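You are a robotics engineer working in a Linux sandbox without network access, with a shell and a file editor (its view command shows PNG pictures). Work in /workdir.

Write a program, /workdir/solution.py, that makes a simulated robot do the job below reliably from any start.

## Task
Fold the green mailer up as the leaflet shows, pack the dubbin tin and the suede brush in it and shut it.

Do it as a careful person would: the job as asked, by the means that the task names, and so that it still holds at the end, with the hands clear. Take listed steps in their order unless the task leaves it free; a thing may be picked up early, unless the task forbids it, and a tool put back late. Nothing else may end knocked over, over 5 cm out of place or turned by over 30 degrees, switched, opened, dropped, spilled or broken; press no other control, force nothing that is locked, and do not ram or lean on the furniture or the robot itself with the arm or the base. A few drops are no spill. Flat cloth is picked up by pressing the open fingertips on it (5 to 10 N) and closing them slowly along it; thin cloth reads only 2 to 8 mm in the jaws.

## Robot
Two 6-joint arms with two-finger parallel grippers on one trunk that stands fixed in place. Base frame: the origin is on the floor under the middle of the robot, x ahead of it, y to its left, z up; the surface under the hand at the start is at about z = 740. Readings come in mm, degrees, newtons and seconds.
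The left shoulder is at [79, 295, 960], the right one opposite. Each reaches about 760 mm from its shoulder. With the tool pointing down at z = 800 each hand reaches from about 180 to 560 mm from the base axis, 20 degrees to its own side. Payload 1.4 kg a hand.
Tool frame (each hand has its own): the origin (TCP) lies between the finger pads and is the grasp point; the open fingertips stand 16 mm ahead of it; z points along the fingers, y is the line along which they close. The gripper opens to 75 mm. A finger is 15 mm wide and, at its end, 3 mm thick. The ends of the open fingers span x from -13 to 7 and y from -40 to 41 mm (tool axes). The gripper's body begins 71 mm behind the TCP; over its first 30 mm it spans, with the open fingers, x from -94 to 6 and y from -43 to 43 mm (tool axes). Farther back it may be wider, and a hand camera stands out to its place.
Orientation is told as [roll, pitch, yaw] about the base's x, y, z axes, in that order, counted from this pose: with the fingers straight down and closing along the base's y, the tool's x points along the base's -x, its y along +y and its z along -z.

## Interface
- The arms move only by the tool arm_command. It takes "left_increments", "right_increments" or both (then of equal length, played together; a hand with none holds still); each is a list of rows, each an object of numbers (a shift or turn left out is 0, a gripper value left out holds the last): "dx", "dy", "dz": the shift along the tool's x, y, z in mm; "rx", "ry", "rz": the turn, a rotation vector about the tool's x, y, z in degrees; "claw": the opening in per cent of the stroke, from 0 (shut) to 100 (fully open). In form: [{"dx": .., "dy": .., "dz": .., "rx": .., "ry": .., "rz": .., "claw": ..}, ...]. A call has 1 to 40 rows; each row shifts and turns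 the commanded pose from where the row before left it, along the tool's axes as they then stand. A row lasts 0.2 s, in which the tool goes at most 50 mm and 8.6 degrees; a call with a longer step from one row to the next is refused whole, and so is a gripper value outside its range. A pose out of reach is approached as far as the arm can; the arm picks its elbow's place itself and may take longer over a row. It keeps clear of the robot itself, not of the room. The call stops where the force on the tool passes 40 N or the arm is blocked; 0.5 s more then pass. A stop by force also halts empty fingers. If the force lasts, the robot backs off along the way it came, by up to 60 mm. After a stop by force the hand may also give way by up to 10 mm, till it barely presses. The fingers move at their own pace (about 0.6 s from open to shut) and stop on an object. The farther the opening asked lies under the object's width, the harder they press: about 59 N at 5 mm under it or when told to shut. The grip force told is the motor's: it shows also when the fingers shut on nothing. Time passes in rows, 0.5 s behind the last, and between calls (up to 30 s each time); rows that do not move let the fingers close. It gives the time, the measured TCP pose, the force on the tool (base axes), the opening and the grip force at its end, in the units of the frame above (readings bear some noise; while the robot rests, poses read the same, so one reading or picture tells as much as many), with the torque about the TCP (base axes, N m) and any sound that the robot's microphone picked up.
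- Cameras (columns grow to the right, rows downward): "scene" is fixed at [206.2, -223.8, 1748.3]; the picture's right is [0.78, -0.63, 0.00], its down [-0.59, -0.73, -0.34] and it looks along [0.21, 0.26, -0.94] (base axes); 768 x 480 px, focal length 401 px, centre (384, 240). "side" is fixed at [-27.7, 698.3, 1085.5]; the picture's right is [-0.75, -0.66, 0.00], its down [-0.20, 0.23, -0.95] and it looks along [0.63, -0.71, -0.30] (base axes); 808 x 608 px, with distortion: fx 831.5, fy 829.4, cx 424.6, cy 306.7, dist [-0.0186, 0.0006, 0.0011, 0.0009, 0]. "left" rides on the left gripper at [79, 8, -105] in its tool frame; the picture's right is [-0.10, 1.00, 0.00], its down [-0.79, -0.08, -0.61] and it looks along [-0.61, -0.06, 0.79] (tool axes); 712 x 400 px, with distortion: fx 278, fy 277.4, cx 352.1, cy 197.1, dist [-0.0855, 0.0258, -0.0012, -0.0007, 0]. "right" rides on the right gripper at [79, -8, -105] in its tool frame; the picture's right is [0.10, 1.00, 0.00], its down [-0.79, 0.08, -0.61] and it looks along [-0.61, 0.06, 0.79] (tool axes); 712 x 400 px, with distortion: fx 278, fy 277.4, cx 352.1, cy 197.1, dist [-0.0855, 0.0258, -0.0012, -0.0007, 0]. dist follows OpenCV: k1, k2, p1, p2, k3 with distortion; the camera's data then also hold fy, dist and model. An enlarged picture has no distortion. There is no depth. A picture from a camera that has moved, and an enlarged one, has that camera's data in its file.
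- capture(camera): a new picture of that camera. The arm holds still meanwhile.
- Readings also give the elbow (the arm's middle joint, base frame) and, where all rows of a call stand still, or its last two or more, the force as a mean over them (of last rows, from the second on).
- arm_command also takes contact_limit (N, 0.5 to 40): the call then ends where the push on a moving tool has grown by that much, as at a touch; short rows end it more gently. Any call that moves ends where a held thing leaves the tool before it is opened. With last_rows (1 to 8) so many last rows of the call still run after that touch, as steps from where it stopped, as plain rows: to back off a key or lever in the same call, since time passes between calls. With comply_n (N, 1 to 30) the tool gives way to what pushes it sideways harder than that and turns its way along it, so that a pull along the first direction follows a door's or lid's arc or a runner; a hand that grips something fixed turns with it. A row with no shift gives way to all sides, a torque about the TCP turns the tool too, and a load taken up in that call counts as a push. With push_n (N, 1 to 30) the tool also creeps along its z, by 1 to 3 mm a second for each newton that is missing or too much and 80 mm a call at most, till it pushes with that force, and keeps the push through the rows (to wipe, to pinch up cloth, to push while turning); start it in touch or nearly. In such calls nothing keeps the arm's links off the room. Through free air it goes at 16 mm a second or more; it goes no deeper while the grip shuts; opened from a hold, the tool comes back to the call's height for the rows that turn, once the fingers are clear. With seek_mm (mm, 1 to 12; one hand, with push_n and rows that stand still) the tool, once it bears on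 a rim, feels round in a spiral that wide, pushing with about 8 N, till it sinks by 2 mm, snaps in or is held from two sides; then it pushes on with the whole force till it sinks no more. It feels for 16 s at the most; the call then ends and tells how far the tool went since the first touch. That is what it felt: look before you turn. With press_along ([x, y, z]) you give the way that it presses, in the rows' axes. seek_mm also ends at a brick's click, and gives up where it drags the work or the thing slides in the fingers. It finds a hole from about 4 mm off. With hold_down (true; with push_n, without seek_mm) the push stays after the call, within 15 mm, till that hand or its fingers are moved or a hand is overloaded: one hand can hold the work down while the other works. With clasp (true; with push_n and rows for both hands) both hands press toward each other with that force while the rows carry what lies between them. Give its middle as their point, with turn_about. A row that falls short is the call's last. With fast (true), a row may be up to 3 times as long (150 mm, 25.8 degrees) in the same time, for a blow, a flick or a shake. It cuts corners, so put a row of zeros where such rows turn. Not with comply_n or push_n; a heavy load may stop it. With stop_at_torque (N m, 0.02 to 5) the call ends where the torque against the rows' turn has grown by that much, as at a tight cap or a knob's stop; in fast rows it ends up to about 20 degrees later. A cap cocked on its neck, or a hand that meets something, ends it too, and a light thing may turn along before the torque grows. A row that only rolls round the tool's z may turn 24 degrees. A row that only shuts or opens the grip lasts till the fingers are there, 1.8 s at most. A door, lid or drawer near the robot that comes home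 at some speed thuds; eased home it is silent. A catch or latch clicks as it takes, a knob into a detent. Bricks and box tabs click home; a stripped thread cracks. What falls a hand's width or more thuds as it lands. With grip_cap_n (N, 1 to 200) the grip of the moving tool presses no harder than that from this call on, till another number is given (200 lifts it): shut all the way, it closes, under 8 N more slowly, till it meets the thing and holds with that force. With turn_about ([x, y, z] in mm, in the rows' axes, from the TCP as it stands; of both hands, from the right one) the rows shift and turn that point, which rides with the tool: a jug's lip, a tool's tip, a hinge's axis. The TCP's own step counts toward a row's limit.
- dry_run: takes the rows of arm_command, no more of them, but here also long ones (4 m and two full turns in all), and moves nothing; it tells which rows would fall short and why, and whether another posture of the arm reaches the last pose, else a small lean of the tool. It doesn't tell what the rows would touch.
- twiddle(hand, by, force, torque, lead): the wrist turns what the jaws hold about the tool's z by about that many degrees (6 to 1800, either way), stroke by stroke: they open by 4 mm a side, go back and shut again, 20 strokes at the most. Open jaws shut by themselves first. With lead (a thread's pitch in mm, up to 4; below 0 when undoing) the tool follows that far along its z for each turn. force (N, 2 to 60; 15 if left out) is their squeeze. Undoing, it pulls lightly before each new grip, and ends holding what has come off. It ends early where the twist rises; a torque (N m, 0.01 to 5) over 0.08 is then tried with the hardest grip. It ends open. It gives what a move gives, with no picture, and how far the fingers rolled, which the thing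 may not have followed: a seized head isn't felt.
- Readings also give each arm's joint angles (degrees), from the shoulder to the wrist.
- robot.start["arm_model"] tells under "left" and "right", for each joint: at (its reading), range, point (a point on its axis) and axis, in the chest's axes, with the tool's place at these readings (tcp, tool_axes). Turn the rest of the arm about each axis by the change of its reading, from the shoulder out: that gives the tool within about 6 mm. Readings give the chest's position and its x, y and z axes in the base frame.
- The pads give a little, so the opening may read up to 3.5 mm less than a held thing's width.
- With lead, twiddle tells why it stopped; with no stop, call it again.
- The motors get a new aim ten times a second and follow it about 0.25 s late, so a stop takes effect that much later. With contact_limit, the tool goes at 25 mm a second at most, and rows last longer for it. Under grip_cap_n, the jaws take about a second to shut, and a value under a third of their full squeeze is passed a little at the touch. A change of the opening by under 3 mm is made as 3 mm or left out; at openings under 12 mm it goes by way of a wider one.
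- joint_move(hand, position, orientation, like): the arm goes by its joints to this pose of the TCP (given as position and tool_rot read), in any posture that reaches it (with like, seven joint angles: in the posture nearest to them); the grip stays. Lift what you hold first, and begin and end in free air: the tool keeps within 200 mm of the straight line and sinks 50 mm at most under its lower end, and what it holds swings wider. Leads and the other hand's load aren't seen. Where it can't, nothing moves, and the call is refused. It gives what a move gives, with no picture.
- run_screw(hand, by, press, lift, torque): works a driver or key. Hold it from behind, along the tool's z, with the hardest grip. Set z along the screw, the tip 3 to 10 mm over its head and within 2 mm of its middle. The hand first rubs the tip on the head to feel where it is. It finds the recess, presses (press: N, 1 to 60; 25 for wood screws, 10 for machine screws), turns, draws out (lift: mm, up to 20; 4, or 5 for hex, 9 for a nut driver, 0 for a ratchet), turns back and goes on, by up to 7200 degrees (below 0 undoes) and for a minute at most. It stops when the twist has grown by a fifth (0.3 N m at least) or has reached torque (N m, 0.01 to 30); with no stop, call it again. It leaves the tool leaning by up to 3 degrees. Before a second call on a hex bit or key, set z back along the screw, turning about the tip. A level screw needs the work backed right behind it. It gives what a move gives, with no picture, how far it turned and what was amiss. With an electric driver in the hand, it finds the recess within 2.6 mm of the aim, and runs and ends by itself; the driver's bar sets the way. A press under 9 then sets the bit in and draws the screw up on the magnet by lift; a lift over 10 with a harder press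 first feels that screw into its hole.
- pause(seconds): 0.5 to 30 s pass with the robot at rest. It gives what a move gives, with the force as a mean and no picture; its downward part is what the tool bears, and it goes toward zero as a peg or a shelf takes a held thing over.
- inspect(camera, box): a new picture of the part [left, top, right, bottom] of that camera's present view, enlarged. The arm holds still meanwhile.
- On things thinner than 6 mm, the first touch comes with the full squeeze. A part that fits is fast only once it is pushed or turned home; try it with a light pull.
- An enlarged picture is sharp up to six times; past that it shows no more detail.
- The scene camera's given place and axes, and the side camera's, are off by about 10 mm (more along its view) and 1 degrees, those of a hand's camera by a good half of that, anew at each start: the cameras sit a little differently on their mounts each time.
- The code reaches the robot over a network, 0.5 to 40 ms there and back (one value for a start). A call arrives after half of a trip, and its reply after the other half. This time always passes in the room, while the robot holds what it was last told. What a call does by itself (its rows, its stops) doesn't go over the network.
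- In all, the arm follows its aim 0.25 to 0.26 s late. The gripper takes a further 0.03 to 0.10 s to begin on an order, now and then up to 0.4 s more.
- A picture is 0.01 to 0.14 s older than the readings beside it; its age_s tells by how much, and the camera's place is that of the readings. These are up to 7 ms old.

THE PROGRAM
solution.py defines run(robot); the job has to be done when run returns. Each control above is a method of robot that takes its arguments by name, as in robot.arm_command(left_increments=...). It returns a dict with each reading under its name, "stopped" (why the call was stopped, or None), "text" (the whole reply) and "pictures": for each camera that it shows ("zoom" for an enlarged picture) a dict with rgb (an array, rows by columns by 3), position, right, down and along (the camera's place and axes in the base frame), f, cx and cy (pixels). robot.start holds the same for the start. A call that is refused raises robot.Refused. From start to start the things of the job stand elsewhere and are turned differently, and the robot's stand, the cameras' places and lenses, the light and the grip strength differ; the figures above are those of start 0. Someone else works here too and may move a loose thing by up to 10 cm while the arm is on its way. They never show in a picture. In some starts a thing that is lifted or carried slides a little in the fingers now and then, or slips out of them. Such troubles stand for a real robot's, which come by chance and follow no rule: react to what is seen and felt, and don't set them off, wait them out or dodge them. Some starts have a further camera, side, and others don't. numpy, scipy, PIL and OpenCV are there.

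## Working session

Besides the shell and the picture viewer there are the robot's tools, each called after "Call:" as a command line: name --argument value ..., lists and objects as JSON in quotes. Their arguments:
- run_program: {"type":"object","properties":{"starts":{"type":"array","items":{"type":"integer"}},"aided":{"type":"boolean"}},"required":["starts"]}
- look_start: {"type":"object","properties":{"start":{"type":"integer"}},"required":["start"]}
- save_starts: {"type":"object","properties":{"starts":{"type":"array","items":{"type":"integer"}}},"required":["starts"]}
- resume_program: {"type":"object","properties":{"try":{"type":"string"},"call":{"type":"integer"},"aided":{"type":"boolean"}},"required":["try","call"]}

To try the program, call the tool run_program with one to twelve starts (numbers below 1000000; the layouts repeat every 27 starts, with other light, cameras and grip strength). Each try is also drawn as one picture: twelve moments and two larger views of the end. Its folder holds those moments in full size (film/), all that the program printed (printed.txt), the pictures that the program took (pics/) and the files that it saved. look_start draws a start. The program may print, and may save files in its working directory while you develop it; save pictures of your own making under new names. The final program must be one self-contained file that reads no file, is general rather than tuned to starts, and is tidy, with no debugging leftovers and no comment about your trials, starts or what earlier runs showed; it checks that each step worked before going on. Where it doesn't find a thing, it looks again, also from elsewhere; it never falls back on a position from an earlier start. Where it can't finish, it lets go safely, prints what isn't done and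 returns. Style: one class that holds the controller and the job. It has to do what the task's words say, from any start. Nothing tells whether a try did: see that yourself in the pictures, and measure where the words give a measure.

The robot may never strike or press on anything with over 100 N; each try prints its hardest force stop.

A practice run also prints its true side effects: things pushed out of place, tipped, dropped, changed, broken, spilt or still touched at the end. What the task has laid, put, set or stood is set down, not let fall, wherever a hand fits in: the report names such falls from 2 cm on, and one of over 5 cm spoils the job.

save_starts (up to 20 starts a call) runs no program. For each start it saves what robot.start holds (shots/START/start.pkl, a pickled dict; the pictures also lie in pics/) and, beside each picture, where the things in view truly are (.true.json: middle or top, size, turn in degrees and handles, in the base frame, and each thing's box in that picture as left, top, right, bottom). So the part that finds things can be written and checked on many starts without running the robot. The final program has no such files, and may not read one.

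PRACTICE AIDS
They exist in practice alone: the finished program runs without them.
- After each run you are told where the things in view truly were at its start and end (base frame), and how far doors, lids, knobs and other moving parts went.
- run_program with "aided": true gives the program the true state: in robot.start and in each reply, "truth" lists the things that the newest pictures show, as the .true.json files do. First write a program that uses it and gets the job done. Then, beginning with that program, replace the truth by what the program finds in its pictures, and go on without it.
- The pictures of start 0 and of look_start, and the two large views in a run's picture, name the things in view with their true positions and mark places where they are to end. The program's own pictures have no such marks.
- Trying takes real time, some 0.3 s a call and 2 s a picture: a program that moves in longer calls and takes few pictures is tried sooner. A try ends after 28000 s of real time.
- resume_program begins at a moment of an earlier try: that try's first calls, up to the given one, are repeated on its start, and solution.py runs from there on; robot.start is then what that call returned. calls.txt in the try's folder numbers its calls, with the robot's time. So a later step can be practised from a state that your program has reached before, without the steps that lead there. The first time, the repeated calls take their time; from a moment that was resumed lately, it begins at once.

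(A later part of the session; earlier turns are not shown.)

```bash
cd /workdir; wc -l src/*.py; cat src/a_head.py src/b_arms.py
```

```text
  154 src/a_head.py
  260 src/b_arms.py
   74 src/c_model.py
  284 src/d_vision.py
   88 src/dev.py
  167 src/e_survey.py
  246 src/f_place.py
  364 src/g_fold.py
  124 src/h_job.py
 1761 total
"""Fold the green mailer, pack the dubbin tin and the suede brush in it and shut it.

Lengths are in mm and angles in degrees.  The mailer's own frame has its origin on the
bench under the middle of the base panel, y toward the lid and z up.  A side is +1 for
the right and -1 for the left, both of the mailer and of the robot.
"""
from collections import Counter
from contextlib import suppress
from itertools import product

import cv2
import numpy as np
from scipy.spatial.transform import Rotation

BENCH = 740.0
CARD = 3.0
HANDS = {1: "right", -1: "left"}
UP = np.array([0.0, 0.0, 1.0])
TIP = np.array([0.0, 0.0, 16.0])
DOWN = np.diag([-1.0, 1.0, -1.0])


def unit(v):
    return np.asarray(v, float) / np.linalg.norm(v)


def turn(vector):
    return Rotation.from_rotvec(vector, degrees=True).as_matrix()


def spin(angle):
    return turn(UP * angle)


def rotvec(matrix):
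    return Rotation.from_matrix(matrix).as_rotvec(degrees=True)


def wrap(angle, period=360):
    return (angle + period / 2) % period - period / 2


def heading(angle):
    return np.array([np.cos(np.radians(angle)), np.sin(np.radians(angle)), 0.0])


def lean(toward, tilt, camera):
    """A hand whose wrist leans by tilt toward one heading, its camera at another."""
    return turn(heading(toward + 90) * tilt) @ spin(camera - 180) @ DOWN


def wall_hand(outward, back=27):
    """A hand astride a side wall, leaning back toward the robot and out from the box."""
    return turn([0, outward, 0]) @ lean(-90, back, -90)


def bench_hand(point, camera):
    """A hand at this point of the bench, leaning toward its camera the more the farther out it is."""
    return lean(camera, np.clip((point[0] - 280) / 7, 0, 36), camera)


def tuck_hand(tilt, camera=180, skew=20):
    """A hand astride the tuck flap, leaning toward the box's front and toward its own camera."""
    return lean(-90, tilt, camera) @ turn([0, -skew, 0])


def upright(angle):
    """The direction that rises by this angle from the mailer's y."""
    return np.array([0.0, np.cos(np.radians(angle)), np.sin(np.radians(angle))])


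def tuck_edge(front, back, lid, tuck, width=42.4):
    """A point on the tuck flap while the front wall lies on the bench and the rest is lifted."""
    links = zip((107, 49.1, 103.5, width), np.cumsum([front, back, lid, tuck]))
    return (0, -53.5, CARD / 2) + sum(length * upright(angle) for length, angle in links)


def on_tuck(ajar, tuck=0, along=0, off=0):
    """A point along the tuck flap and off its outer face, while the lid stands ajar by this angle."""
    way = 180 - ajar + tuck
    return (0, 53.5, 50.6) + 103.5 * upright(180 - ajar) + along * upright(way) + off * upright(way - 90)


def oblong(x0, x1, y0, y1):
    return [(x0, y0), (x1, y0), (x1, y1), (x0, y1)]


def die_line():
    """The blank's panels: parent, a point of the crease, the crease's axis, outline."""
    ear = np.array([(84.8, 56.5), (129.6, 56.5), (133.4, 60.5), (133.4, 83.4), (108.7, 97.7), (84.8, 99)])
    wing = [(76.8, 105.3), (89, 108.5), (106, 127), (116.6, 148.3), (116.6, 185.1), (76.8, 199.5)]
    tuck = np.array([(72.3, 206.1), (72.3, 228), (70.7, 235), (66.2, 242), (59, 247), (51, 248.5)])
    panels = {
        "base": (None, (0, 0), (0, 0), oblong(-88.2, 88.2, -53.5, 53.5)),
        "front": ("base", (0, -53.5), (-1, 0), oblong(-84.8, 84.8, -101, -53.5)),
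        "back": ("base", (0, 53.5), (1, 0), oblong(-84.8, 84.8, 53.5, 102.6)),
        "lid": ("back", (0, 102.6), (1, 0), oblong(-76.8, 76.8, 102.6, 206.1)),
        "tuck": ("lid", (0, 206.1), (1, 0), np.vstack([tuck, tuck[::-1] * (-1, 1)])),
    }
    for side, word in HANDS.items():
        for name, parent, x, outline in (
                ("front ear", "front", 84.8, ear[::-1] * (1, -1)),
                ("back ear", "back", 84.8, ear),
                ("outer", "base", 88.2, oblong(88.2, 137.3, -53.5, 53.5)),
                ("top", f"{word} outer", 137.3, oblong(137.3, 144, -50.2, 50.2)),
                ("inner", f"{word} top", 144, [(144, -49.7), (189.8, -47), (189.8, 47), (144, 49.7)]),
                ("wing", "lid", 76.8, wing)):
            panels[f"{word} {name}"] = (parent, (side * x, 0), (0, -side), np.array(outline)[::side] * (side, 1))
    return {name: (*rest, np.array(outline, float)) for name, (*rest, outline) in panels.items()}


PANELS = die_line()
OUTLINE = np.vstack([np.c_[outline, outline[:, 0] * 0] for *_, outline in PANELS.values()])

# The estimated state: the mailer's x, y and yaw, the angle of each crease, and the errors
# (a turn and a shift) of the right hand, the left hand and the scene camera (0).
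POSE = slice(0, 3)
CREASES = {name: 3 + index for index, name in enumerate(list(PANELS)[1:])}
ERRORS = {1: slice(19, 25), -1: slice(25, 31), 0: slice(31, 37)}

# Outline seen from above, and the heights between which the thing shows its colour.
THINGS = {
    "tin": (np.array([27 * heading(angle)[:2] for angle in range(0, 360, 15)]), (0, 20)),
    "brush": (np.array(oblong(-47.5, 47.5, -17, 17)), (10, 24)),
}
WIDTHS = {"tin": (49, 57), "brush": (20, 37)}
CELL = 4.0
ROOM = (np.array([100.0, -600.0]), np.array([900.0, 600.0]))
GOOD_FIT = 0.6
LONG_ARMED = ("front", "back", "lid")
CHAINS = (("back", "lid"), ("right outer", "right inner"), ("left outer", "left inner"))

# A finger's cross-sections (z from the tip, span in x, thickness), and the peaks of the open fingers.
FINGER = ((2, (-9, 7), 3), (-24, (-31, 8), 7), (-50, (-56, 8), 17))
FINGERTIPS = np.array([(5.0, -40.0, 0.0), (5.0, 40.0, 0.0)])
# The arm's links from the shoulder out, and from the last joints' crossing to the fingertips (tool axes).
SHOULDER, UPPER_ARM, FOREARM, WRIST, KNUCKLE = 20.0, 264.0, 252.0, 74.0, np.array([45.0, 0.0, 181.0])
REACH, WRIST_RANGE = (142.0, 504.0), (-69.0, 97.0)
JOINT_STIFFNESS = {0: 250e3, 1: 300e3, 3: 300e3, 4: 18e3, 5: 25e3, 6: 8e3}

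# The angles between which each kind of crease can come to rest.
SPANS = {"front": (-3, 108), "back": (-3, 108), "lid": (-60, 96), "tuck": (-18, 126), "ear": (-96, 120),
         "outer": (-6, 108), "top": (-6, 96), "inner": (-50, 114), "wing": (-18, 126)}

# For sliding the flat blank: its centre of friction and the friction's mean radius, and
# spots on its right half where a fingertip can turn it, each with the way to push.
BLANK_CENTRE, BLANK_GYRATION, BLANK_RADIUS = np.array([0.0, 52.0, 0.0]), 125.0, 215.0
PUSHES = (((168, -48.3, 0), (0, 1, 0)), ((168, 48.3, 0), (0, -1, 0)), ((72.3, 220, 0), (-1, 0, 0)))
GRIP_TILT = 34
TRIES = 5


class MailerPacker:
    """The controller of the two arms, and the job."""

    def __init__(self, robot):
        self.robot, self.reply = robot, robot.start
        self.arms, self.chest = robot.start["arm_model"], np.array(robot.start["chest position"], float)
        self.command = {side: self.reading(side) for side in HANDS}
        self.point = dict.fromkeys(HANDS, np.zeros(3))
        self.mount = dict.fromkeys(HANDS, np.zeros(3))
        self.busy, self.holding, self.clicks, self.gap = set(), {}, Counter(), np.inf
        self.state = np.r_[450.0, np.zeros(36)]
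        self.spread = np.diag(np.r_[999, 999, 360, [0.3] * 16, ([3] * 3 + [4] * 3) * 2, [0.8] * 3, [9] * 3] ** 2.0)
        self.bent, self.unsure, self.random = set(), set(), np.random.default_rng(0)
        self.cells = np.stack(np.meshgrid(*(np.arange(a, b, CELL) for a, b in zip(*ROOM)), indexing="ij"), -1)
        self.bare = np.zeros(self.cells.shape[:2], bool)
        self.wood, self.things, self.contents, self.tries = {}, {}, {}, Counter()
        self.use_frame((0, 0, 0))
        self.build_model()

    # ------------------------------------------------------------ the arms

    def reading(self, side):
        hand = HANDS[side]
        rotation = Rotation.from_euler("xyz", self.reply[f"{hand}_tool_rot"], degrees=True).as_matrix() @ DOWN
        return np.array(self.reply[f"{hand}_position"], float), rotation

    def opening(self, side):
        return self.reply[f"{HANDS[side]}_opening"]

    def shoulder(self, side):
        return self.chest + np.multiply(self.arms[HANDS[side]]["point"][0], (1, 1, 0))

    def posture(self, side, tips, rotations):
        """The span from shoulder to wrist and the wrist's bend, for these poses of the fingertips in the room."""
        fingers = rotations[..., 2]
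        knuckle = tips - rotations @ KNUCKLE - self.shoulder(side)
        radius = np.linalg.norm(knuckle[..., :2], axis=-1)
        pitch = np.arctan2(fingers[..., 2], (fingers[..., :2] * knuckle[..., :2]).sum(-1) / radius)
        out, up = radius - SHOULDER - WRIST * np.cos(pitch), knuckle[..., 2] - WRIST * np.sin(pitch)
        span = np.hypot(out, up)
        droop = np.arccos(np.clip((span ** 2 + FOREARM ** 2 - UPPER_ARM ** 2) / (2 * span * FOREARM), -1, 1))
        return span, np.degrees(np.arctan2(up, out) - droop - pitch)

    def overreach(self, side, tips, rotations):
        """How far these poses lie beyond the elbow's or the wrist's range."""
        span, bend = self.posture(side, tips, rotations)
        return np.max([span - REACH[1], REACH[0] - span, 2 * (bend - WRIST_RANGE[1]), 2 * (WRIST_RANGE[0] - bend)], 0)

    def within_reach(self, side, point, rotation):
        """The hand's turn, leaned to or from the shoulder as far as it takes to reach the point."""
        home = self.basis.T @ (self.shoulder(side) - self.origin) - point
        axis = unit(np.cross(UP, home))
        for angle in sorted(range(-30, 41), key=abs):
            position, facing = self.to_robot(side, point, turn(axis * angle) @ rotation)
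            if self.overreach(side, position + facing @ TIP, facing) < 0:
                return turn(axis * angle) @ rotation
        return rotation

    def use_frame(self, pose, mirror=1):
        """Give all places in this frame from now on.  Steps are written for the right hand and mirrored."""
        self.origin, self.mirror = np.array([pose[0], pose[1], BENCH]), mirror
        self.basis = spin(pose[2]) * (mirror, 1, 1)

    def to_frame(self, side, position, rotation):
        """The working point and the turn of a hand in the frame, from a pose as the robot tells it."""
        error = self.state[ERRORS[side]]
        turned = self.basis.T @ rotation @ turn(error[:3]) * (1, self.mirror, 1)
        tip = position + rotation @ (TIP + error[3:])
        return self.basis.T @ (tip - self.origin) + turned @ self.point[side], turned

    def to_robot(self, side, point, turned):
        error = self.state[ERRORS[side]]
        rotation = (self.basis @ turned * (1, self.mirror, 1)) @ turn(-error[:3])
        tip = self.origin + self.basis @ (point - turned @ self.point[side])
        return tip - rotation @ (TIP + error[3:]), rotation

    def tip(self, side):
        return self.to_frame(side, *self.reading(side))[0]

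    def aim(self, side):
        return self.to_frame(side, *self.command[side])[0]

    def attitude(self, side):
        return self.to_frame(side, *self.command[side])[1]

    def use_finger(self, side, rotation, opening, toward):
        """Work with the end of the finger that lies in this direction."""
        self.point[side] = np.array([0, np.sign(rotation[:, 1] @ toward) * opening / 2, 0])

    def poses(self, side, points, rotations):
        """One or more points, each with its turn: its own, one for all, or the present one."""
        points = np.reshape(points, (-1, 3)).astype(float)
        return points, np.broadcast_to(self.attitude(side) if rotations is None else rotations, (len(points), 3, 3))

    def rows(self, side, points, rotations, step):
        rows = []
        for point, rotation in zip(points, rotations):
            start, turned = self.to_frame(side, *self.command[side])
            swing = rotvec(turned.T @ self.within_reach(side, point, rotation))
            count = int(max(np.linalg.norm(point - start) / step, np.linalg.norm(swing) / 7)) + 1
            for share in np.arange(1, count + 1) / count:
                here, facing = self.command[side]
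                there, next_facing = self.command[side] = self.to_robot(
                    side, start + (point - start) * share, turned @ turn(swing * share))
                change = np.r_[facing.T @ (there - here), rotvec(facing.T @ next_facing)]
                rows.append(dict(zip(("dx", "dy", "dz", "rx", "ry", "rz"), change.tolist())))
        return rows

    def send(self, side, rows, **options):
        """Play the rows.  Tells whether a touch, or card leaving the open fingers, ended them early."""
        self.busy.add(side)
        for first in range(0, len(rows), 40):
            self.reply = self.robot.arm_command(**{f"{HANDS[side]}_increments": rows[first:first + 40]}, **options)
            self.clicks[side] += str(self.reply.get("heard")).count("click")
            if self.reply["stopped"]:
                self.command = {each: self.reading(each) for each in HANDS}
                if "contact_limit" in options or ("held" in self.reply["stopped"] and side not in self.holding):
                    return True
                raise RuntimeError(f"the {HANDS[side]} hand was stopped")
            if any(key.startswith(f"{HANDS[side]} hand out of reach") for key in self.reply):
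                shortfall = np.linalg.norm(self.aim(side) - self.tip(side))
                self.command[side] = self.reading(side)
                if shortfall > 20:
                    raise RuntimeError(f"the {HANDS[side]} hand fell short")
        return False

    def move(self, side, points, rotations=None, opening=None, step=30, rest=0, **options):
        """Take the working point through these points.  Tells whether a touch ended the move."""
        points, rotations = self.poses(side, points, rotations)
        claw = {} if opening is None else {"claw": opening / 0.75}
        for _ in range(3):
            path = np.vstack([self.aim(side), points])
            rows = self.rows(side, points, rotations, step) + [{"dx": 0.0}] * rest
            stopped = self.send(side, [{**row, **claw} for row in rows], **options)
            if not stopped or "contact_limit" in options:
                return stopped
            gaps = np.linalg.norm(path - self.tip(side), axis=1)
            leg = np.argmin(gaps[:-1] + gaps[1:] - np.linalg.norm(np.diff(path, axis=0), axis=1))
            points, rotations = points[leg:], rotations[leg:]
        raise RuntimeError(f"the {HANDS[side]} hand was stopped")

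    def shift(self, side, offset, **options):
        return self.move(side, self.aim(side) + offset, **options)

    def fly(self, side, points, rotations=None, opening=None):
        """Move through free air, and see to it that the hand arrives."""
        self.move(side, points, rotations, opening, step=38, rest=2)
        goal, rotation = self.to_frame(side, *self.command[side])
        for attempt in range(3):
            point, turned = self.to_frame(side, *self.reading(side))
            if np.linalg.norm(point - goal) < 4 and np.linalg.norm(rotvec(turned.T @ rotation)) < 1.8:
                return
            if attempt:
                self.command[side] = self.reading(side)
            self.move(side, goal, rotation, rest=3)

    def steer(self, side, points, rotations=None, beside=None, tolerance=3, tries=2, give=22):
        """Follow the points under load, making up for the arm's give and for the other hand's."""
        points, rotations = self.poses(side, points, rotations)
        lead, anchor = self.aim(side) - self.tip(side), beside and self.tip(beside)

        def carried(point):
            return point + (self.tip(beside) - anchor) * (1, 1, 0) if beside else point

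        for point, rotation in zip(points, rotations):
            for _ in range(tries):
                self.move(side, carried(point) + lead, rotation, step=10)
                miss = carried(point) - self.tip(side)
                lead, stiff = lead + 0.7 * miss, rotation[:, 2]
                sideways = lead - stiff * (lead @ stiff)
                lead = sideways * min(1, give / np.linalg.norm(sideways)) + stiff * np.clip(lead @ stiff, -5, 5)
                if np.linalg.norm(miss) < tolerance:
                    break

    def jaws(self, side, opening):
        self.holding.pop(side, None)
        self.send(side, [{"claw": opening / 0.75}])

    def grip(self, side, force, thinnest=0, thickest=75):
        """Shut the fingers with this force, and check what they hold."""
        self.holding[side] = min(75, thickest + 12)
        self.send(side, [{"claw": 0.0}] * 7, grip_cap_n=force)
        if self.opening(side) > thickest:
            self.wait(1)
        self.check_grip(side, thinnest, thickest)

    def check_grip(self, side, thinnest, thickest):
        if not thinnest <= self.opening(side) + 0.5 <= thickest + 1:
            raise RuntimeError(f"the {HANDS[side]} hand does not hold what it should")

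    def wait(self, seconds):
        self.reply = self.robot.pause(seconds=seconds)

    def bear_down(self, side, force, **options):
        """Command the pose that makes the soft arm press down with this force and stay as it stands."""
        arm, angles = self.arms[HANDS[side]], self.reply[f"{HANDS[side]}_joint angles"]
        position, facing = self.reading(side)
        point, turned = self.to_frame(side, position, facing)
        rotation, shift, lead, bend = np.eye(3), self.chest, -0.05 * force * UP, np.zeros(3)
        for joint, stiffness in JOINT_STIFFNESS.items():
            axis, pivot = unit(arm["axis"][joint]), np.array(arm["point"][joint])
            lever = np.cross(rotation @ axis, position + facing @ TIP - rotation @ pivot - shift)
            give = -force * lever[2] / stiffness
            lead, bend = lead + lever * give, bend + rotation @ axis * np.degrees(give)
            swing = turn(axis * (angles[joint] - arm["at"][joint]))
            rotation, shift = rotation @ swing, rotation @ (pivot - swing @ pivot) + shift
        self.move(side, point + lead @ self.basis * (1, 1, 0.8), turn(bend @ self.basis * self.mirror) @ turned,
                  step=4, **options)

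    def downward(self, side):
        return (-self.command[side][1][2]).tolist()

    def touch(self, side, x, y, level=0):
        """Lower the working point onto the surface at about this height, and tell where it was met."""
        self.fly(side, [(x, y, level + 30), (x, y, level + 12)])
        for limit in (4, 6, 9):
            stopped = self.move(side, (x, y, level - 14), step=3, contact_limit=limit)
            if not stopped or self.tip(side)[2] < level + 6:
                break
        self.command[side] = self.reading(side)
        if not level - 9 < self.tip(side)[2] < level + 12:
            raise RuntimeError("the fingertip does not meet the surface where it should")
        return self.tip(side)[2]

    def pin(self, side, x, y, force):
        """Hold the card down at this spot until the hand is lifted."""
        self.touch(side, x, y, CARD)
        self.bear_down(side, force, rest=2, push_n=force, hold_down=True, press_along=self.downward(side))

    def lift(self, side, offset):
        """Take the hand off what it presses on; pressing has moved its command by an untold amount."""
        point, rotation = self.to_frame(side, *self.reading(side))
        self.move(side, [point + UP * 12, point + UP * 12 + offset], rotation, step=20, rest=2)
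        self.command[side] = self.reading(side)

    def retire(self, side):
        """Let go, draw the hand back along its fingers, and take it out of the scene camera's view."""
        if side in self.holding:
            self.jaws(side, self.holding[side])
        self.point[side] = np.zeros(3)
        self.use_frame((0, 0, 0))
        back = -self.attitude(side)[:, 2]
        near = np.linalg.norm(self.tip(side)[:2] - self.state[:2]) < 170
        rise = (205 if near else 130) - self.tip(side)[2]
        if rise > 10:
            way = unit(back + UP)
            with suppress(RuntimeError):
                self.move(side, [self.aim(side) + back * 30, self.aim(side) + back * 15 + way * max(rise, 30) / way[2]])
            self.command[side] = self.reading(side)
        home = np.array([310.0, -400.0 * side, 215.0])
        with suppress(RuntimeError):
            self.move(side, home, lean(0, 0, 180), step=38)
        self.place_arm(side, home)

    def place_arm(self, side, point):
        """Go by the joints to an upright pose, which also makes the command known exactly."""
        position, like = point + UP * (BENCH + TIP[2]), self.arms[HANDS[side]]["at"]
        self.reply = self.robot.joint_move(hand=HANDS[side], position=position.tolist(), orientation=[0, 0, 0],
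                                           like=[*like[:4], 70, 90, 0])
        self.command[side] = self.reading(side) if self.reply["stopped"] else (position, DOWN)
        self.busy.discard(side)
```

```bash
cd /workdir; cat src/g_fold.py
```

```text
    # ------------------------------------------------------------ the front and back walls

    def lift_tuck(self, side):
        """Hold the front wall down and raise the tuck flap's edge by friction, till the lid's crease takes a set."""
        self.use_frame(self.state, side)
        self.fly(-side, [(0, -110, 160), (0, -72, 70)], lean(-90, 12, 0), 0)
        self.glance(-side)
        rotation = lean(90, 8, 0)
        self.use_finger(side, rotation, 75, (0, 1, 0))
        self.fly(side, [(0, 256, 160), (0, 256, 60)], rotation, 75)
        self.glance(side)
        z = self.touch(side, 0, 257)
        self.pin(-side, 0, -72, 24)
        self.disturb("lid", "tuck")
        self.move(side, [(0, 256, z - 1), (0, 218, z - 1.5)], [rotation, lean(90, 12, 0)], step=5)
        bends = ((4, 4, 1), (8, 9, 2), (12, 15, 4), (14, 21, 5), (14, 27, 5), (14, 32, 5))
        self.move(side, [tuck_edge(0, *bend) + (0, -30, z + 1.5) for bend in bends], step=14)
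        self.wait(5)
        self.move(side, [tuck_edge(0, 8, 32, 3) + (0, -5, 0), tuck_edge(0, 3, 28, 2) + (0, 25, 0), (0, 300, 80)])
        self.expect({"lid": 20})
        self.lift(-side, UP * 70)

    def break_creases(self, side):
        """Take the tuck flap and bend the blank at the front wall's crease, then at the back wall's."""
        def bend(front, back, lid, tuck):
            rotation = turn([front + back + lid + tuck - 90, 0, 0]) @ turn([0, skew, 0]) @ lean(0, 0, 0)
            return tuck_edge(front, back, lid, tuck, 24) + (20, 0, 0), rotation

        def follow(*bends):
            self.move(side, *zip(*(bend(*angles) for angles in bends)), step=15)
            self.check_grip(side, 1, 7)

        self.use_frame(self.state, side)
        front, back, lid = map(self.angle, ("front", "back", "lid"))
        skew = np.clip((self.in_room((20 * side, 290, 0))[0] - 270) / 4, 0, 25)
        y, tilt = (-72, 12) if front < 6 else (0, 28)
        self.fly(-side, [(0, -110, 160), (0, y, 70)], lean(-90, tilt, 0), 0)
        self.glance(-side)
        self.pin(-side, 0, y, 24)
        spot, rotation = bend(0, back, lid, 0)[0] + UP * 5, bend(0, back, lid, max(0, 30 - lid - back))[1]
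        self.point[side] = -TIP
        self.fly(side, [spot + (0, 70, 130), spot - rotation[:, 2] * 70], rotation, 50)
        self.glance(side)
        self.disturb("front", "back", "lid", "tuck")
        self.move(side, spot, rotation, step=15)
        self.grip(side, 20, 1, 7)
        if front < 6:
            follow(*((angle, 5, 30, -0.3 * angle) for angle in (15, 30, 45, 55)))
            self.wait(3)
            self.expect({"front": 20})
            follow((35, 0, 30, -7), (22, 0, 30, -4))
            self.lift(-side, (0, -15, 60))
            follow((10, 0, 30, -2), (-2, 0, 30, 0))
            self.fly(-side, (0, 0, 60), lean(-90, 28, 0))
            self.pin(-side, 0, 0, 22)
        follow(*((0, angle, 32 - 0.1 * angle, -0.3 * angle) for angle in (15, 30, 50, 65, 78)))
        self.wait(4)
        follow((0, 45, 20, 0))
        self.jaws(side, 50)
        self.shift(side, -60 * self.attitude(side)[:, 2])
        self.expect({"back": 30, "lid": 28, "tuck": -4})
        self.lift(-side, (0, -30, 80))

    def sweep_wall(self, side, out, x, start, floor):
        """Get under the front (out -1) or the back wall, and roll it well past upright."""
        def path(*arc):
            return ([hinge + radius * upright(angle) * (1, out, 1) for angle, radius, _ in arc],
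                    [lean(90 * out, tilt, 0) for *_, tilt in arc])

        hinge = np.array([x, 53.5 * out, floor + CARD / 2])
        self.move(side, *path(*start), step=10)
        self.steer(side, *path(*((angle, 37 + 2 * out, 56 - angle / 6) for angle in (30, 42, 55, 70, 85))),
                   tolerance=5, tries=3, give=30)
        self.move(side, *path((115, 39, 38), (130, 39, 33), (150, 40, 28), (160, 41, 28)), step=10)

    def set_wall(self, side, out):
        """Keep the overfolded wall pressed down until its crease has taken a set, and let it rise."""
        self.shift(side, UP * 0, rest=7, push_n=12)
        self.wait(8)
        self.move(side, self.aim(side) + np.array([(0, 20, 20), (0, 70, 28), (0, 110, 50)]) * (1, out, 1))
        self.command[side] = self.reading(side)

    def raise_front(self, side):
        """The hand on the lid's side holds the base while the other folds the front wall."""
        self.use_frame(self.state, side)
        self.fly(-side, [(25, -130, 160), (25, -120, 70)], lean(-90, 50, 0), 0)
        self.glance(-side)
        floor = self.touch(-side, 25, -117)
        self.fly(side, [(0, 90, 230), (0, 20, 120), (0, 20, 80)], lean(90, 25, 0), 0)
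        self.glance(side)
        self.pin(side, 0, 20, 16)
        self.disturb("front", "front ear", side=1)
        self.disturb("back", "lid", "front ear", side=-1)
        self.sweep_wall(-side, -1, 25, ((0, 55, 50), (0, 42, 50), (15, 39, 50)), floor)
        self.set_wall(-side, -1)
        self.expect({"front": 85})
        self.lift(side, (0, 10, 120))

    def raise_back(self, side):
        """The hand on the front wall's side holds the base while the other gets under the lid and folds the back."""
        self.use_frame(self.state, side)
        self.fly(-side, [(0, -60, 170), (0, -18, 80)], lean(-90, 20, 0), 0)
        self.glance(-side)
        self.pin(-side, 0, -18, 16)
        self.fly(side, [(0, 250, 190), (0, 230, 110), (0, 180, 45)], lean(90, 55, 0), 0)
        self.glance(side)
        self.disturb("front", "back", "lid", "tuck", "back ear", side=1)
        self.disturb("back ear", side=-1)
        self.sweep_wall(side, 1, 0, ((12, 70, 55), (18, 42, 55)), 0)
        self.lift(-side, (0, -25, 58))
        self.move(-side, (0, -180, 120), lean(-90, 30, 0), step=20)
        self.set_wall(side, 1)
        self.move(side, (0, 200, 70), lean(90, 45, 0))
        self.expect({"back": 86, "lid": 0})

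    # ------------------------------------------------------------ the ears and the side walls

    def hold_base(self, side):
        """With the other hand, hold the base down in the half that is away from this hand's work."""
        self.use_frame(self.state, -side)
        self.fly(-side, [(160, -40, 190), (60, -10, 110)], lean(-24, 30, 0), 0)
        self.glance(-side)
        self.move(-side, (42, -5, 60))
        self.pin(-side, 36, -4, 20)
        self.use_frame(self.state, side)

    def free_base(self, side):
        self.lift(-side, (-10, 0, 100))
        self.move(-side, (-190, -40, 160))

    def fold_ears(self, side):
        """Sweep those of this side's ears that stand out round into the box, past square."""
        self.hold_base(side)
        self.disturb("front ear", "back ear", "front", "back", "lid", side=side)
        self.fly(side, [(190, -60, 170), (170, -50, 90)], lean(-15, 40, -105), 0)
        self.glance(side)
        if self.angle("front ear", side) < 78:
            self.fly(side, [(150, -92, 60), (118, -92, 17)], lean(-15, 58, -105))
            self.move(side, [(116, -48, 16), (104, -30, 17), (84, -27, 20), (54, -36, 21)], step=10)
            self.wait(6)
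            self.move(side, [(90, -25, 19), (135, -15, 25)], step=20)
            self.expect({"front ear": 90}, side)
        if self.angle("back ear", side) < 78:
            self.fly(side, [(165, 0, 25), (170, 100, 20), (116, 96, 17)], lean(-32, 58, -122))
            self.move(side, [(114, 52, 16), (104, 32, 17), (84, 28, 20), (55, 35, 21)], step=10)
            self.wait(6)
            self.move(side, [(90, 25, 19), (135, 10, 30)], step=20)
            self.expect({"back ear": 90}, side)
        self.move(side, (180, 0, 70))
        self.free_base(side)

    def curl_flap(self, side):
        """Raise the side flap's edge by friction, and bend it till it stays off the bench."""
        def path(*points):
            return [(x, -14, floor + z) for x, z in points]

        self.hold_base(side)
        rotation = wall_hand(8)
        self.use_finger(side, rotation, 75, (1, 0, 0))
        self.fly(side, [(205, -14, 170), (205, -14, 50)], rotation, 75)
        self.glance(side)
        floor = self.touch(side, 199, -14)
        self.disturb("outer", "top", "inner", side=side)
        self.move(side, path((198, -1), (175, -1)), [rotation, wall_hand(12)], step=5)
        self.move(side, path((174, 12), (169, 25), (160, 36), (146, 44)), step=6)
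        self.wait(5)
        self.move(side, path((180, 45), (205, 50), (215, 90)))
        self.expect({"outer": 1, "top": 12, "inner": 12}, side)
        self.free_base(side)

    def raise_side(self, side):
        """Get under the flap, stand the outer wall up, and fold the flap over by pushing just above the wall."""
        def on_flap(angle):
            return (88.2, -10, 50.6) + (20 * heading(angle) + 4 * heading(angle - 90))[[0, 2, 1]]

        self.hold_base(side)
        self.fly(side, [(215, -10, 150), (210, -10, 60)], wall_hand(50), 0)
        self.glance(side)
        floor = self.touch(side, 204, -10)
        self.disturb("outer", "top", "inner", "front ear", "back ear", "front", "back", side=side)
        arc = ((178, 0, 50), (173, 6, 50), (163, 14, 50), (150, 24, 50), (135, 36, 50), (118, 49, 45), (102, 60, 38),
               (90, 68, 30))
        self.move(side, [(x, -10, floor + z) for x, z, _ in arc], [wall_hand(tilt) for *_, tilt in arc], step=8)
        self.steer(side, [on_flap(angle) for angle in (110, 130, 150, 170, 190, 205)], wall_hand(28), beside=-side)
        self.wait(6)
        self.move(side, [(66, -10, 62), (90, -10, 85), (130, -10, 100)], step=8)
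        self.move(side, (190, -20, 140))
        self.expect({"outer": 50, "top": 68, "inner": 14}, side)
        self.free_base(side)

    def square_walls(self, side):
        """Push the front and back walls upright, so that their ears clear the side walls' tops."""
        self.hold_base(side)
        self.disturb("front", "back", "lid")
        self.fly(side, [(190, -60, 170), (170, -70, 110)], lean(-15, 40, -105), 0)
        self.glance(side)
        if self.angle("back") < 85:
            self.fly(side, [(200, 0, 110), (190, 95, 60), (130, 95, 30), (68, 85, 28)], lean(0, 58, -90))
            self.move(side, (68, 53, 28), step=6, rest=5)
            self.move(side, (68, 76, 28), step=1)
            self.move(side, [(130, 95, 30), (190, 95, 60), (200, 0, 110), (150, -95, 90)], step=38)
        if self.angle("front") < 85:
            self.fly(side, [(80, -90, 50), (55, -85, 30)], lean(-60, 45, -120))
            self.move(side, (55, -52, 30), step=6, rest=5)
            self.move(side, (55, -76, 30), step=2)
            self.move(side, [(80, -90, 100), (180, -20, 130)])
        self.free_base(side)

    def roll_wall(self, side):
        """Stand the outer wall up and bring the inner one down in the open fingers, then seat its tabs."""
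        def press(*poses):
            for x, z, outward, opening in poses:
                self.use_finger(side, wall_hand(outward), opening, (1, 0, 0))
                self.move(side, (x, -7, z), wall_hand(outward), opening, step=8)

        self.hold_base(side)
        self.clicks[side] = 0
        self.fly(side, [(190, -20, 170), (150, -15, 120)], wall_hand(10), 48)
        self.glance(side)
        self.disturb("outer", "top", "inner", "front", "back", "lid", side=side)
        if self.wall_down(side):
            self.fly(side, (85, -7, 85), wall_hand(0), 34)
        else:
            self.use_finger(side, wall_hand(38), 48, (1, 0, 0))
            self.fly(side, [(195, -7, 90), (195, -7, 60), (185, -7, 38)], wall_hand(38))
            press((118, 38, 38, 48), (87, 38, 38, 48))
            press((94, 31, 22, 44), (96, 26, 9, 40), (96, 16, 2, 36))
        press((95, 9, 0, 34))
        self.point[side] = np.zeros(3)
        self.move(side, (85, -7, 12), opening=0, rest=6, grip_cap_n=45)
        standing = self.seat_tabs(side)
        self.move(side, [(85, -7, 90), (190, -20, 140)])
        self.expect({"outer": 90, "top": 79, "inner": 100} if standing else {"outer": 52, "top": 48, "inner": 68}, side)
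        self.free_base(side)

    def seat_tabs(self, side):
        """Draw the tabs into their slots in a light pinch and press them home.  Tells whether the wall stands."""
        self.holding[side], x = 26, self.tip(side)[0]
        for pinch, push in ((8, 6), (15, 16)):
            self.jaws(side, 16)
            self.move(side, (x, -7, 26), step=5)
            self.grip(side, pinch)
            self.shift(side, -UP * 15, step=2, contact_limit=30)
            self.jaws(side, 22)
            self.move(side, (x, -7, 70), step=10)
            if self.clicks[side] > 1:
                break
            self.jaws(side, 0)
            self.fly(side, (x - 0.5, -7, 64))
            met = self.move(side, (x - 0.5, -7, 40), step=3, contact_limit=push)
            self.move(side, (x, -7, 70), step=10)
            if self.clicks[side] > 1 or not met:
                return met or self.clicks[side] > 1
        return True

    def wall_down(self, side):
        return self.angle("outer", side) > 78 and self.angle("top", side) + self.angle("inner", side) > 160

    # ------------------------------------------------------------ the lid

    def fold_wing(self, side):
        """While the other hand holds the lid, sweep a wing round and pinch it flat onto the lid."""
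        def beside_lid(x, y):
            return np.array([x, lid + y, 112])

        self.use_frame(self.state, side)
        self.fly(side, [(200, -40, 190), (190, -30, 130)], lean(-20, 30, -20), 44)
        self.glance(side)
        self.grip_lid(-side)
        self.bear_down(-side, 5)
        lid, rotation = 53.5 + 0.71 * (self.tip(-side)[1] - 53.5), lean(-5, 68, -5)
        self.disturb("wing", side=side)
        self.use_finger(side, rotation, 44, (0, 1, 0))
        self.fly(side, [beside_lid(190, 18) + UP * 18, beside_lid(140, 18)], rotation)
        self.steer(side, beside_lid(104, 16), tries=3)
        self.steer(side, [beside_lid(103, -10), beside_lid(94, -22), beside_lid(78, -27)], beside=-side)
        self.wait(2)
        self.move(side, beside_lid(125, -20))
        self.point[side] = np.zeros(3)
        self.move(side, beside_lid(125, 2))
        self.steer(side, [beside_lid(116, 2), beside_lid(66, 2)], beside=-side)
        self.shift(side, (-8, 0, 0), opening=26, step=3)
        self.grip(side, 12)
        self.wait(6)
        self.jaws(side, 40)
        self.move(side, [beside_lid(130, 0), (200, 0, 130)], step=20)
        self.drop_lid(-side)
        self.expect({"wing": 100}, side)

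    def seat_brush(self):
        """Slide the brush against the back wall again, so that the tuck flap has room in front of it."""
        x = self.contents["brush"][0] - 4
        self.use_frame(self.state)
        self.fly(1, [(x, -110, 160), (x, -30, 90)], tuck_hand(25), 0)
        self.glance(1)
        z = self.touch(1, x, -22, CARD + 24)
        self.move(1, (x, 6, z), step=3, rest=3, push_n=4, press_along=self.downward(1))
        self.lift(1, (0, -30, 70))

    def back_box(self):
        """Set the left hand's fingertips behind the box, which would slide away from the right hand."""
        self.use_frame(self.state)
        self.fly(-1, [(-40, 190, 170), (-20, 150, 90)], lean(95, 45, 185), 0)
        self.glance(-1)
        self.fly(-1, [(0, 120, 55), (0, 85, 36)], lean(95, 60, 185))
        self.move(-1, (0, 56, 36), step=8)

    def bend_tuck(self):
        """Take the tuck flap and turn it forward about its crease."""
        self.back_box()
        ajar, tuck = self.ajar(), self.angle("tuck")
        tilt = max(10, 90 - ajar + tuck)
        self.fly(1, [(0, -140, 230), on_tuck(ajar, tuck, 62)], tuck_hand(tilt), 50)
        self.glance(1)
        self.disturb("lid", "tuck")
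        self.move(1, on_tuck(ajar, tuck, 13), tuck_hand(tilt), step=10)
        self.steer(1, on_tuck(ajar, tuck, 13), tolerance=2, tries=3)
        self.grip(1, 40, 1.5, 8)
        for bend in (30, 55, 80, 94):
            if bend > tuck:
                lid = ajar + (92 - ajar) * bend / 94
                self.move(1, on_tuck(lid, bend, 13), tuck_hand(90 - lid + bend), step=10)
        self.wait(6)
        self.move(1, on_tuck(88, 62, 13), tuck_hand(64))
        self.jaws(1, 30)
        self.shift(1, -55 * self.attitude(1)[:, 2])
        self.expect({"tuck": 54})
        self.shift(-1, (0, 100, 40))

    def close_lid(self):
        """Cradle the tuck flap in the open fingers, and lead it down inside the front wall."""
        def rotation(ajar, tuck):
            return tuck_hand(np.clip(tuck - ajar + 25, 14, 55))

        self.back_box()
        ajar, tuck = self.ajar(), np.clip(self.angle("tuck"), 42, 75)
        self.use_finger(1, tuck_hand(30), 30, (0, -1, 0))
        self.fly(1, [(0, -140, 230), on_tuck(ajar, tuck, 60, 40)], rotation(ajar, tuck), 30)
        self.glance(1)
        self.disturb("lid", "tuck", "left wing", "right wing")
        self.fly(1, on_tuck(ajar, tuck, 26, 25), rotation(ajar, tuck))
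        self.steer(1, on_tuck(ajar, tuck, 26, 12), tolerance=2, tries=3)
        path = [(lid, max(bend, tuck + 3)) for lid, bend in (
            (82, tuck + 3), (70, tuck + 4), (57, tuck + 6), (50, 72), (45, 88), (41, 104), (36, 117), (28, 123),
            (20, 120), (15, 114)) if lid < ajar]
        self.expect({"lid": 72, "tuck": 100, "left wing": 95, "right wing": 95})
        self.steer(1, [on_tuck(*bends, 28, 2) for bends in path], [rotation(*bends) for bends in path], beside=-1)
        self.move(1, self.aim(1) + np.array([(0, -14, 2), (0, -24, 70)]), opening=36, step=10)
        self.shift(-1, (0, 100, 40))

    def press_lid(self):
        """Press the lid home near its front edge, and feel how far down it has gone."""
        self.use_frame(self.state)
        self.fly(1, [(0, -90, 170), (0, -70, 130)], tuck_hand(12), 0)
        self.glance(1)
        self.fly(1, (0, -36, 112))
        self.disturb("lid")
        self.move(1, (0, -36, 42), step=5, contact_limit=8 + 4 * self.tries[self.goal])
        self.shift(1, -UP * 4, step=2)
        self.wait(8)
        self.gap = max(0, self.tip(1)[2] - on_tuck(0)[2] - CARD / 2)
        self.move(1, (0, -38, 130), step=10)
        self.expect({"lid": 180 - self.angle("back") - np.degrees(self.gap / 90), "tuck": 90})
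```

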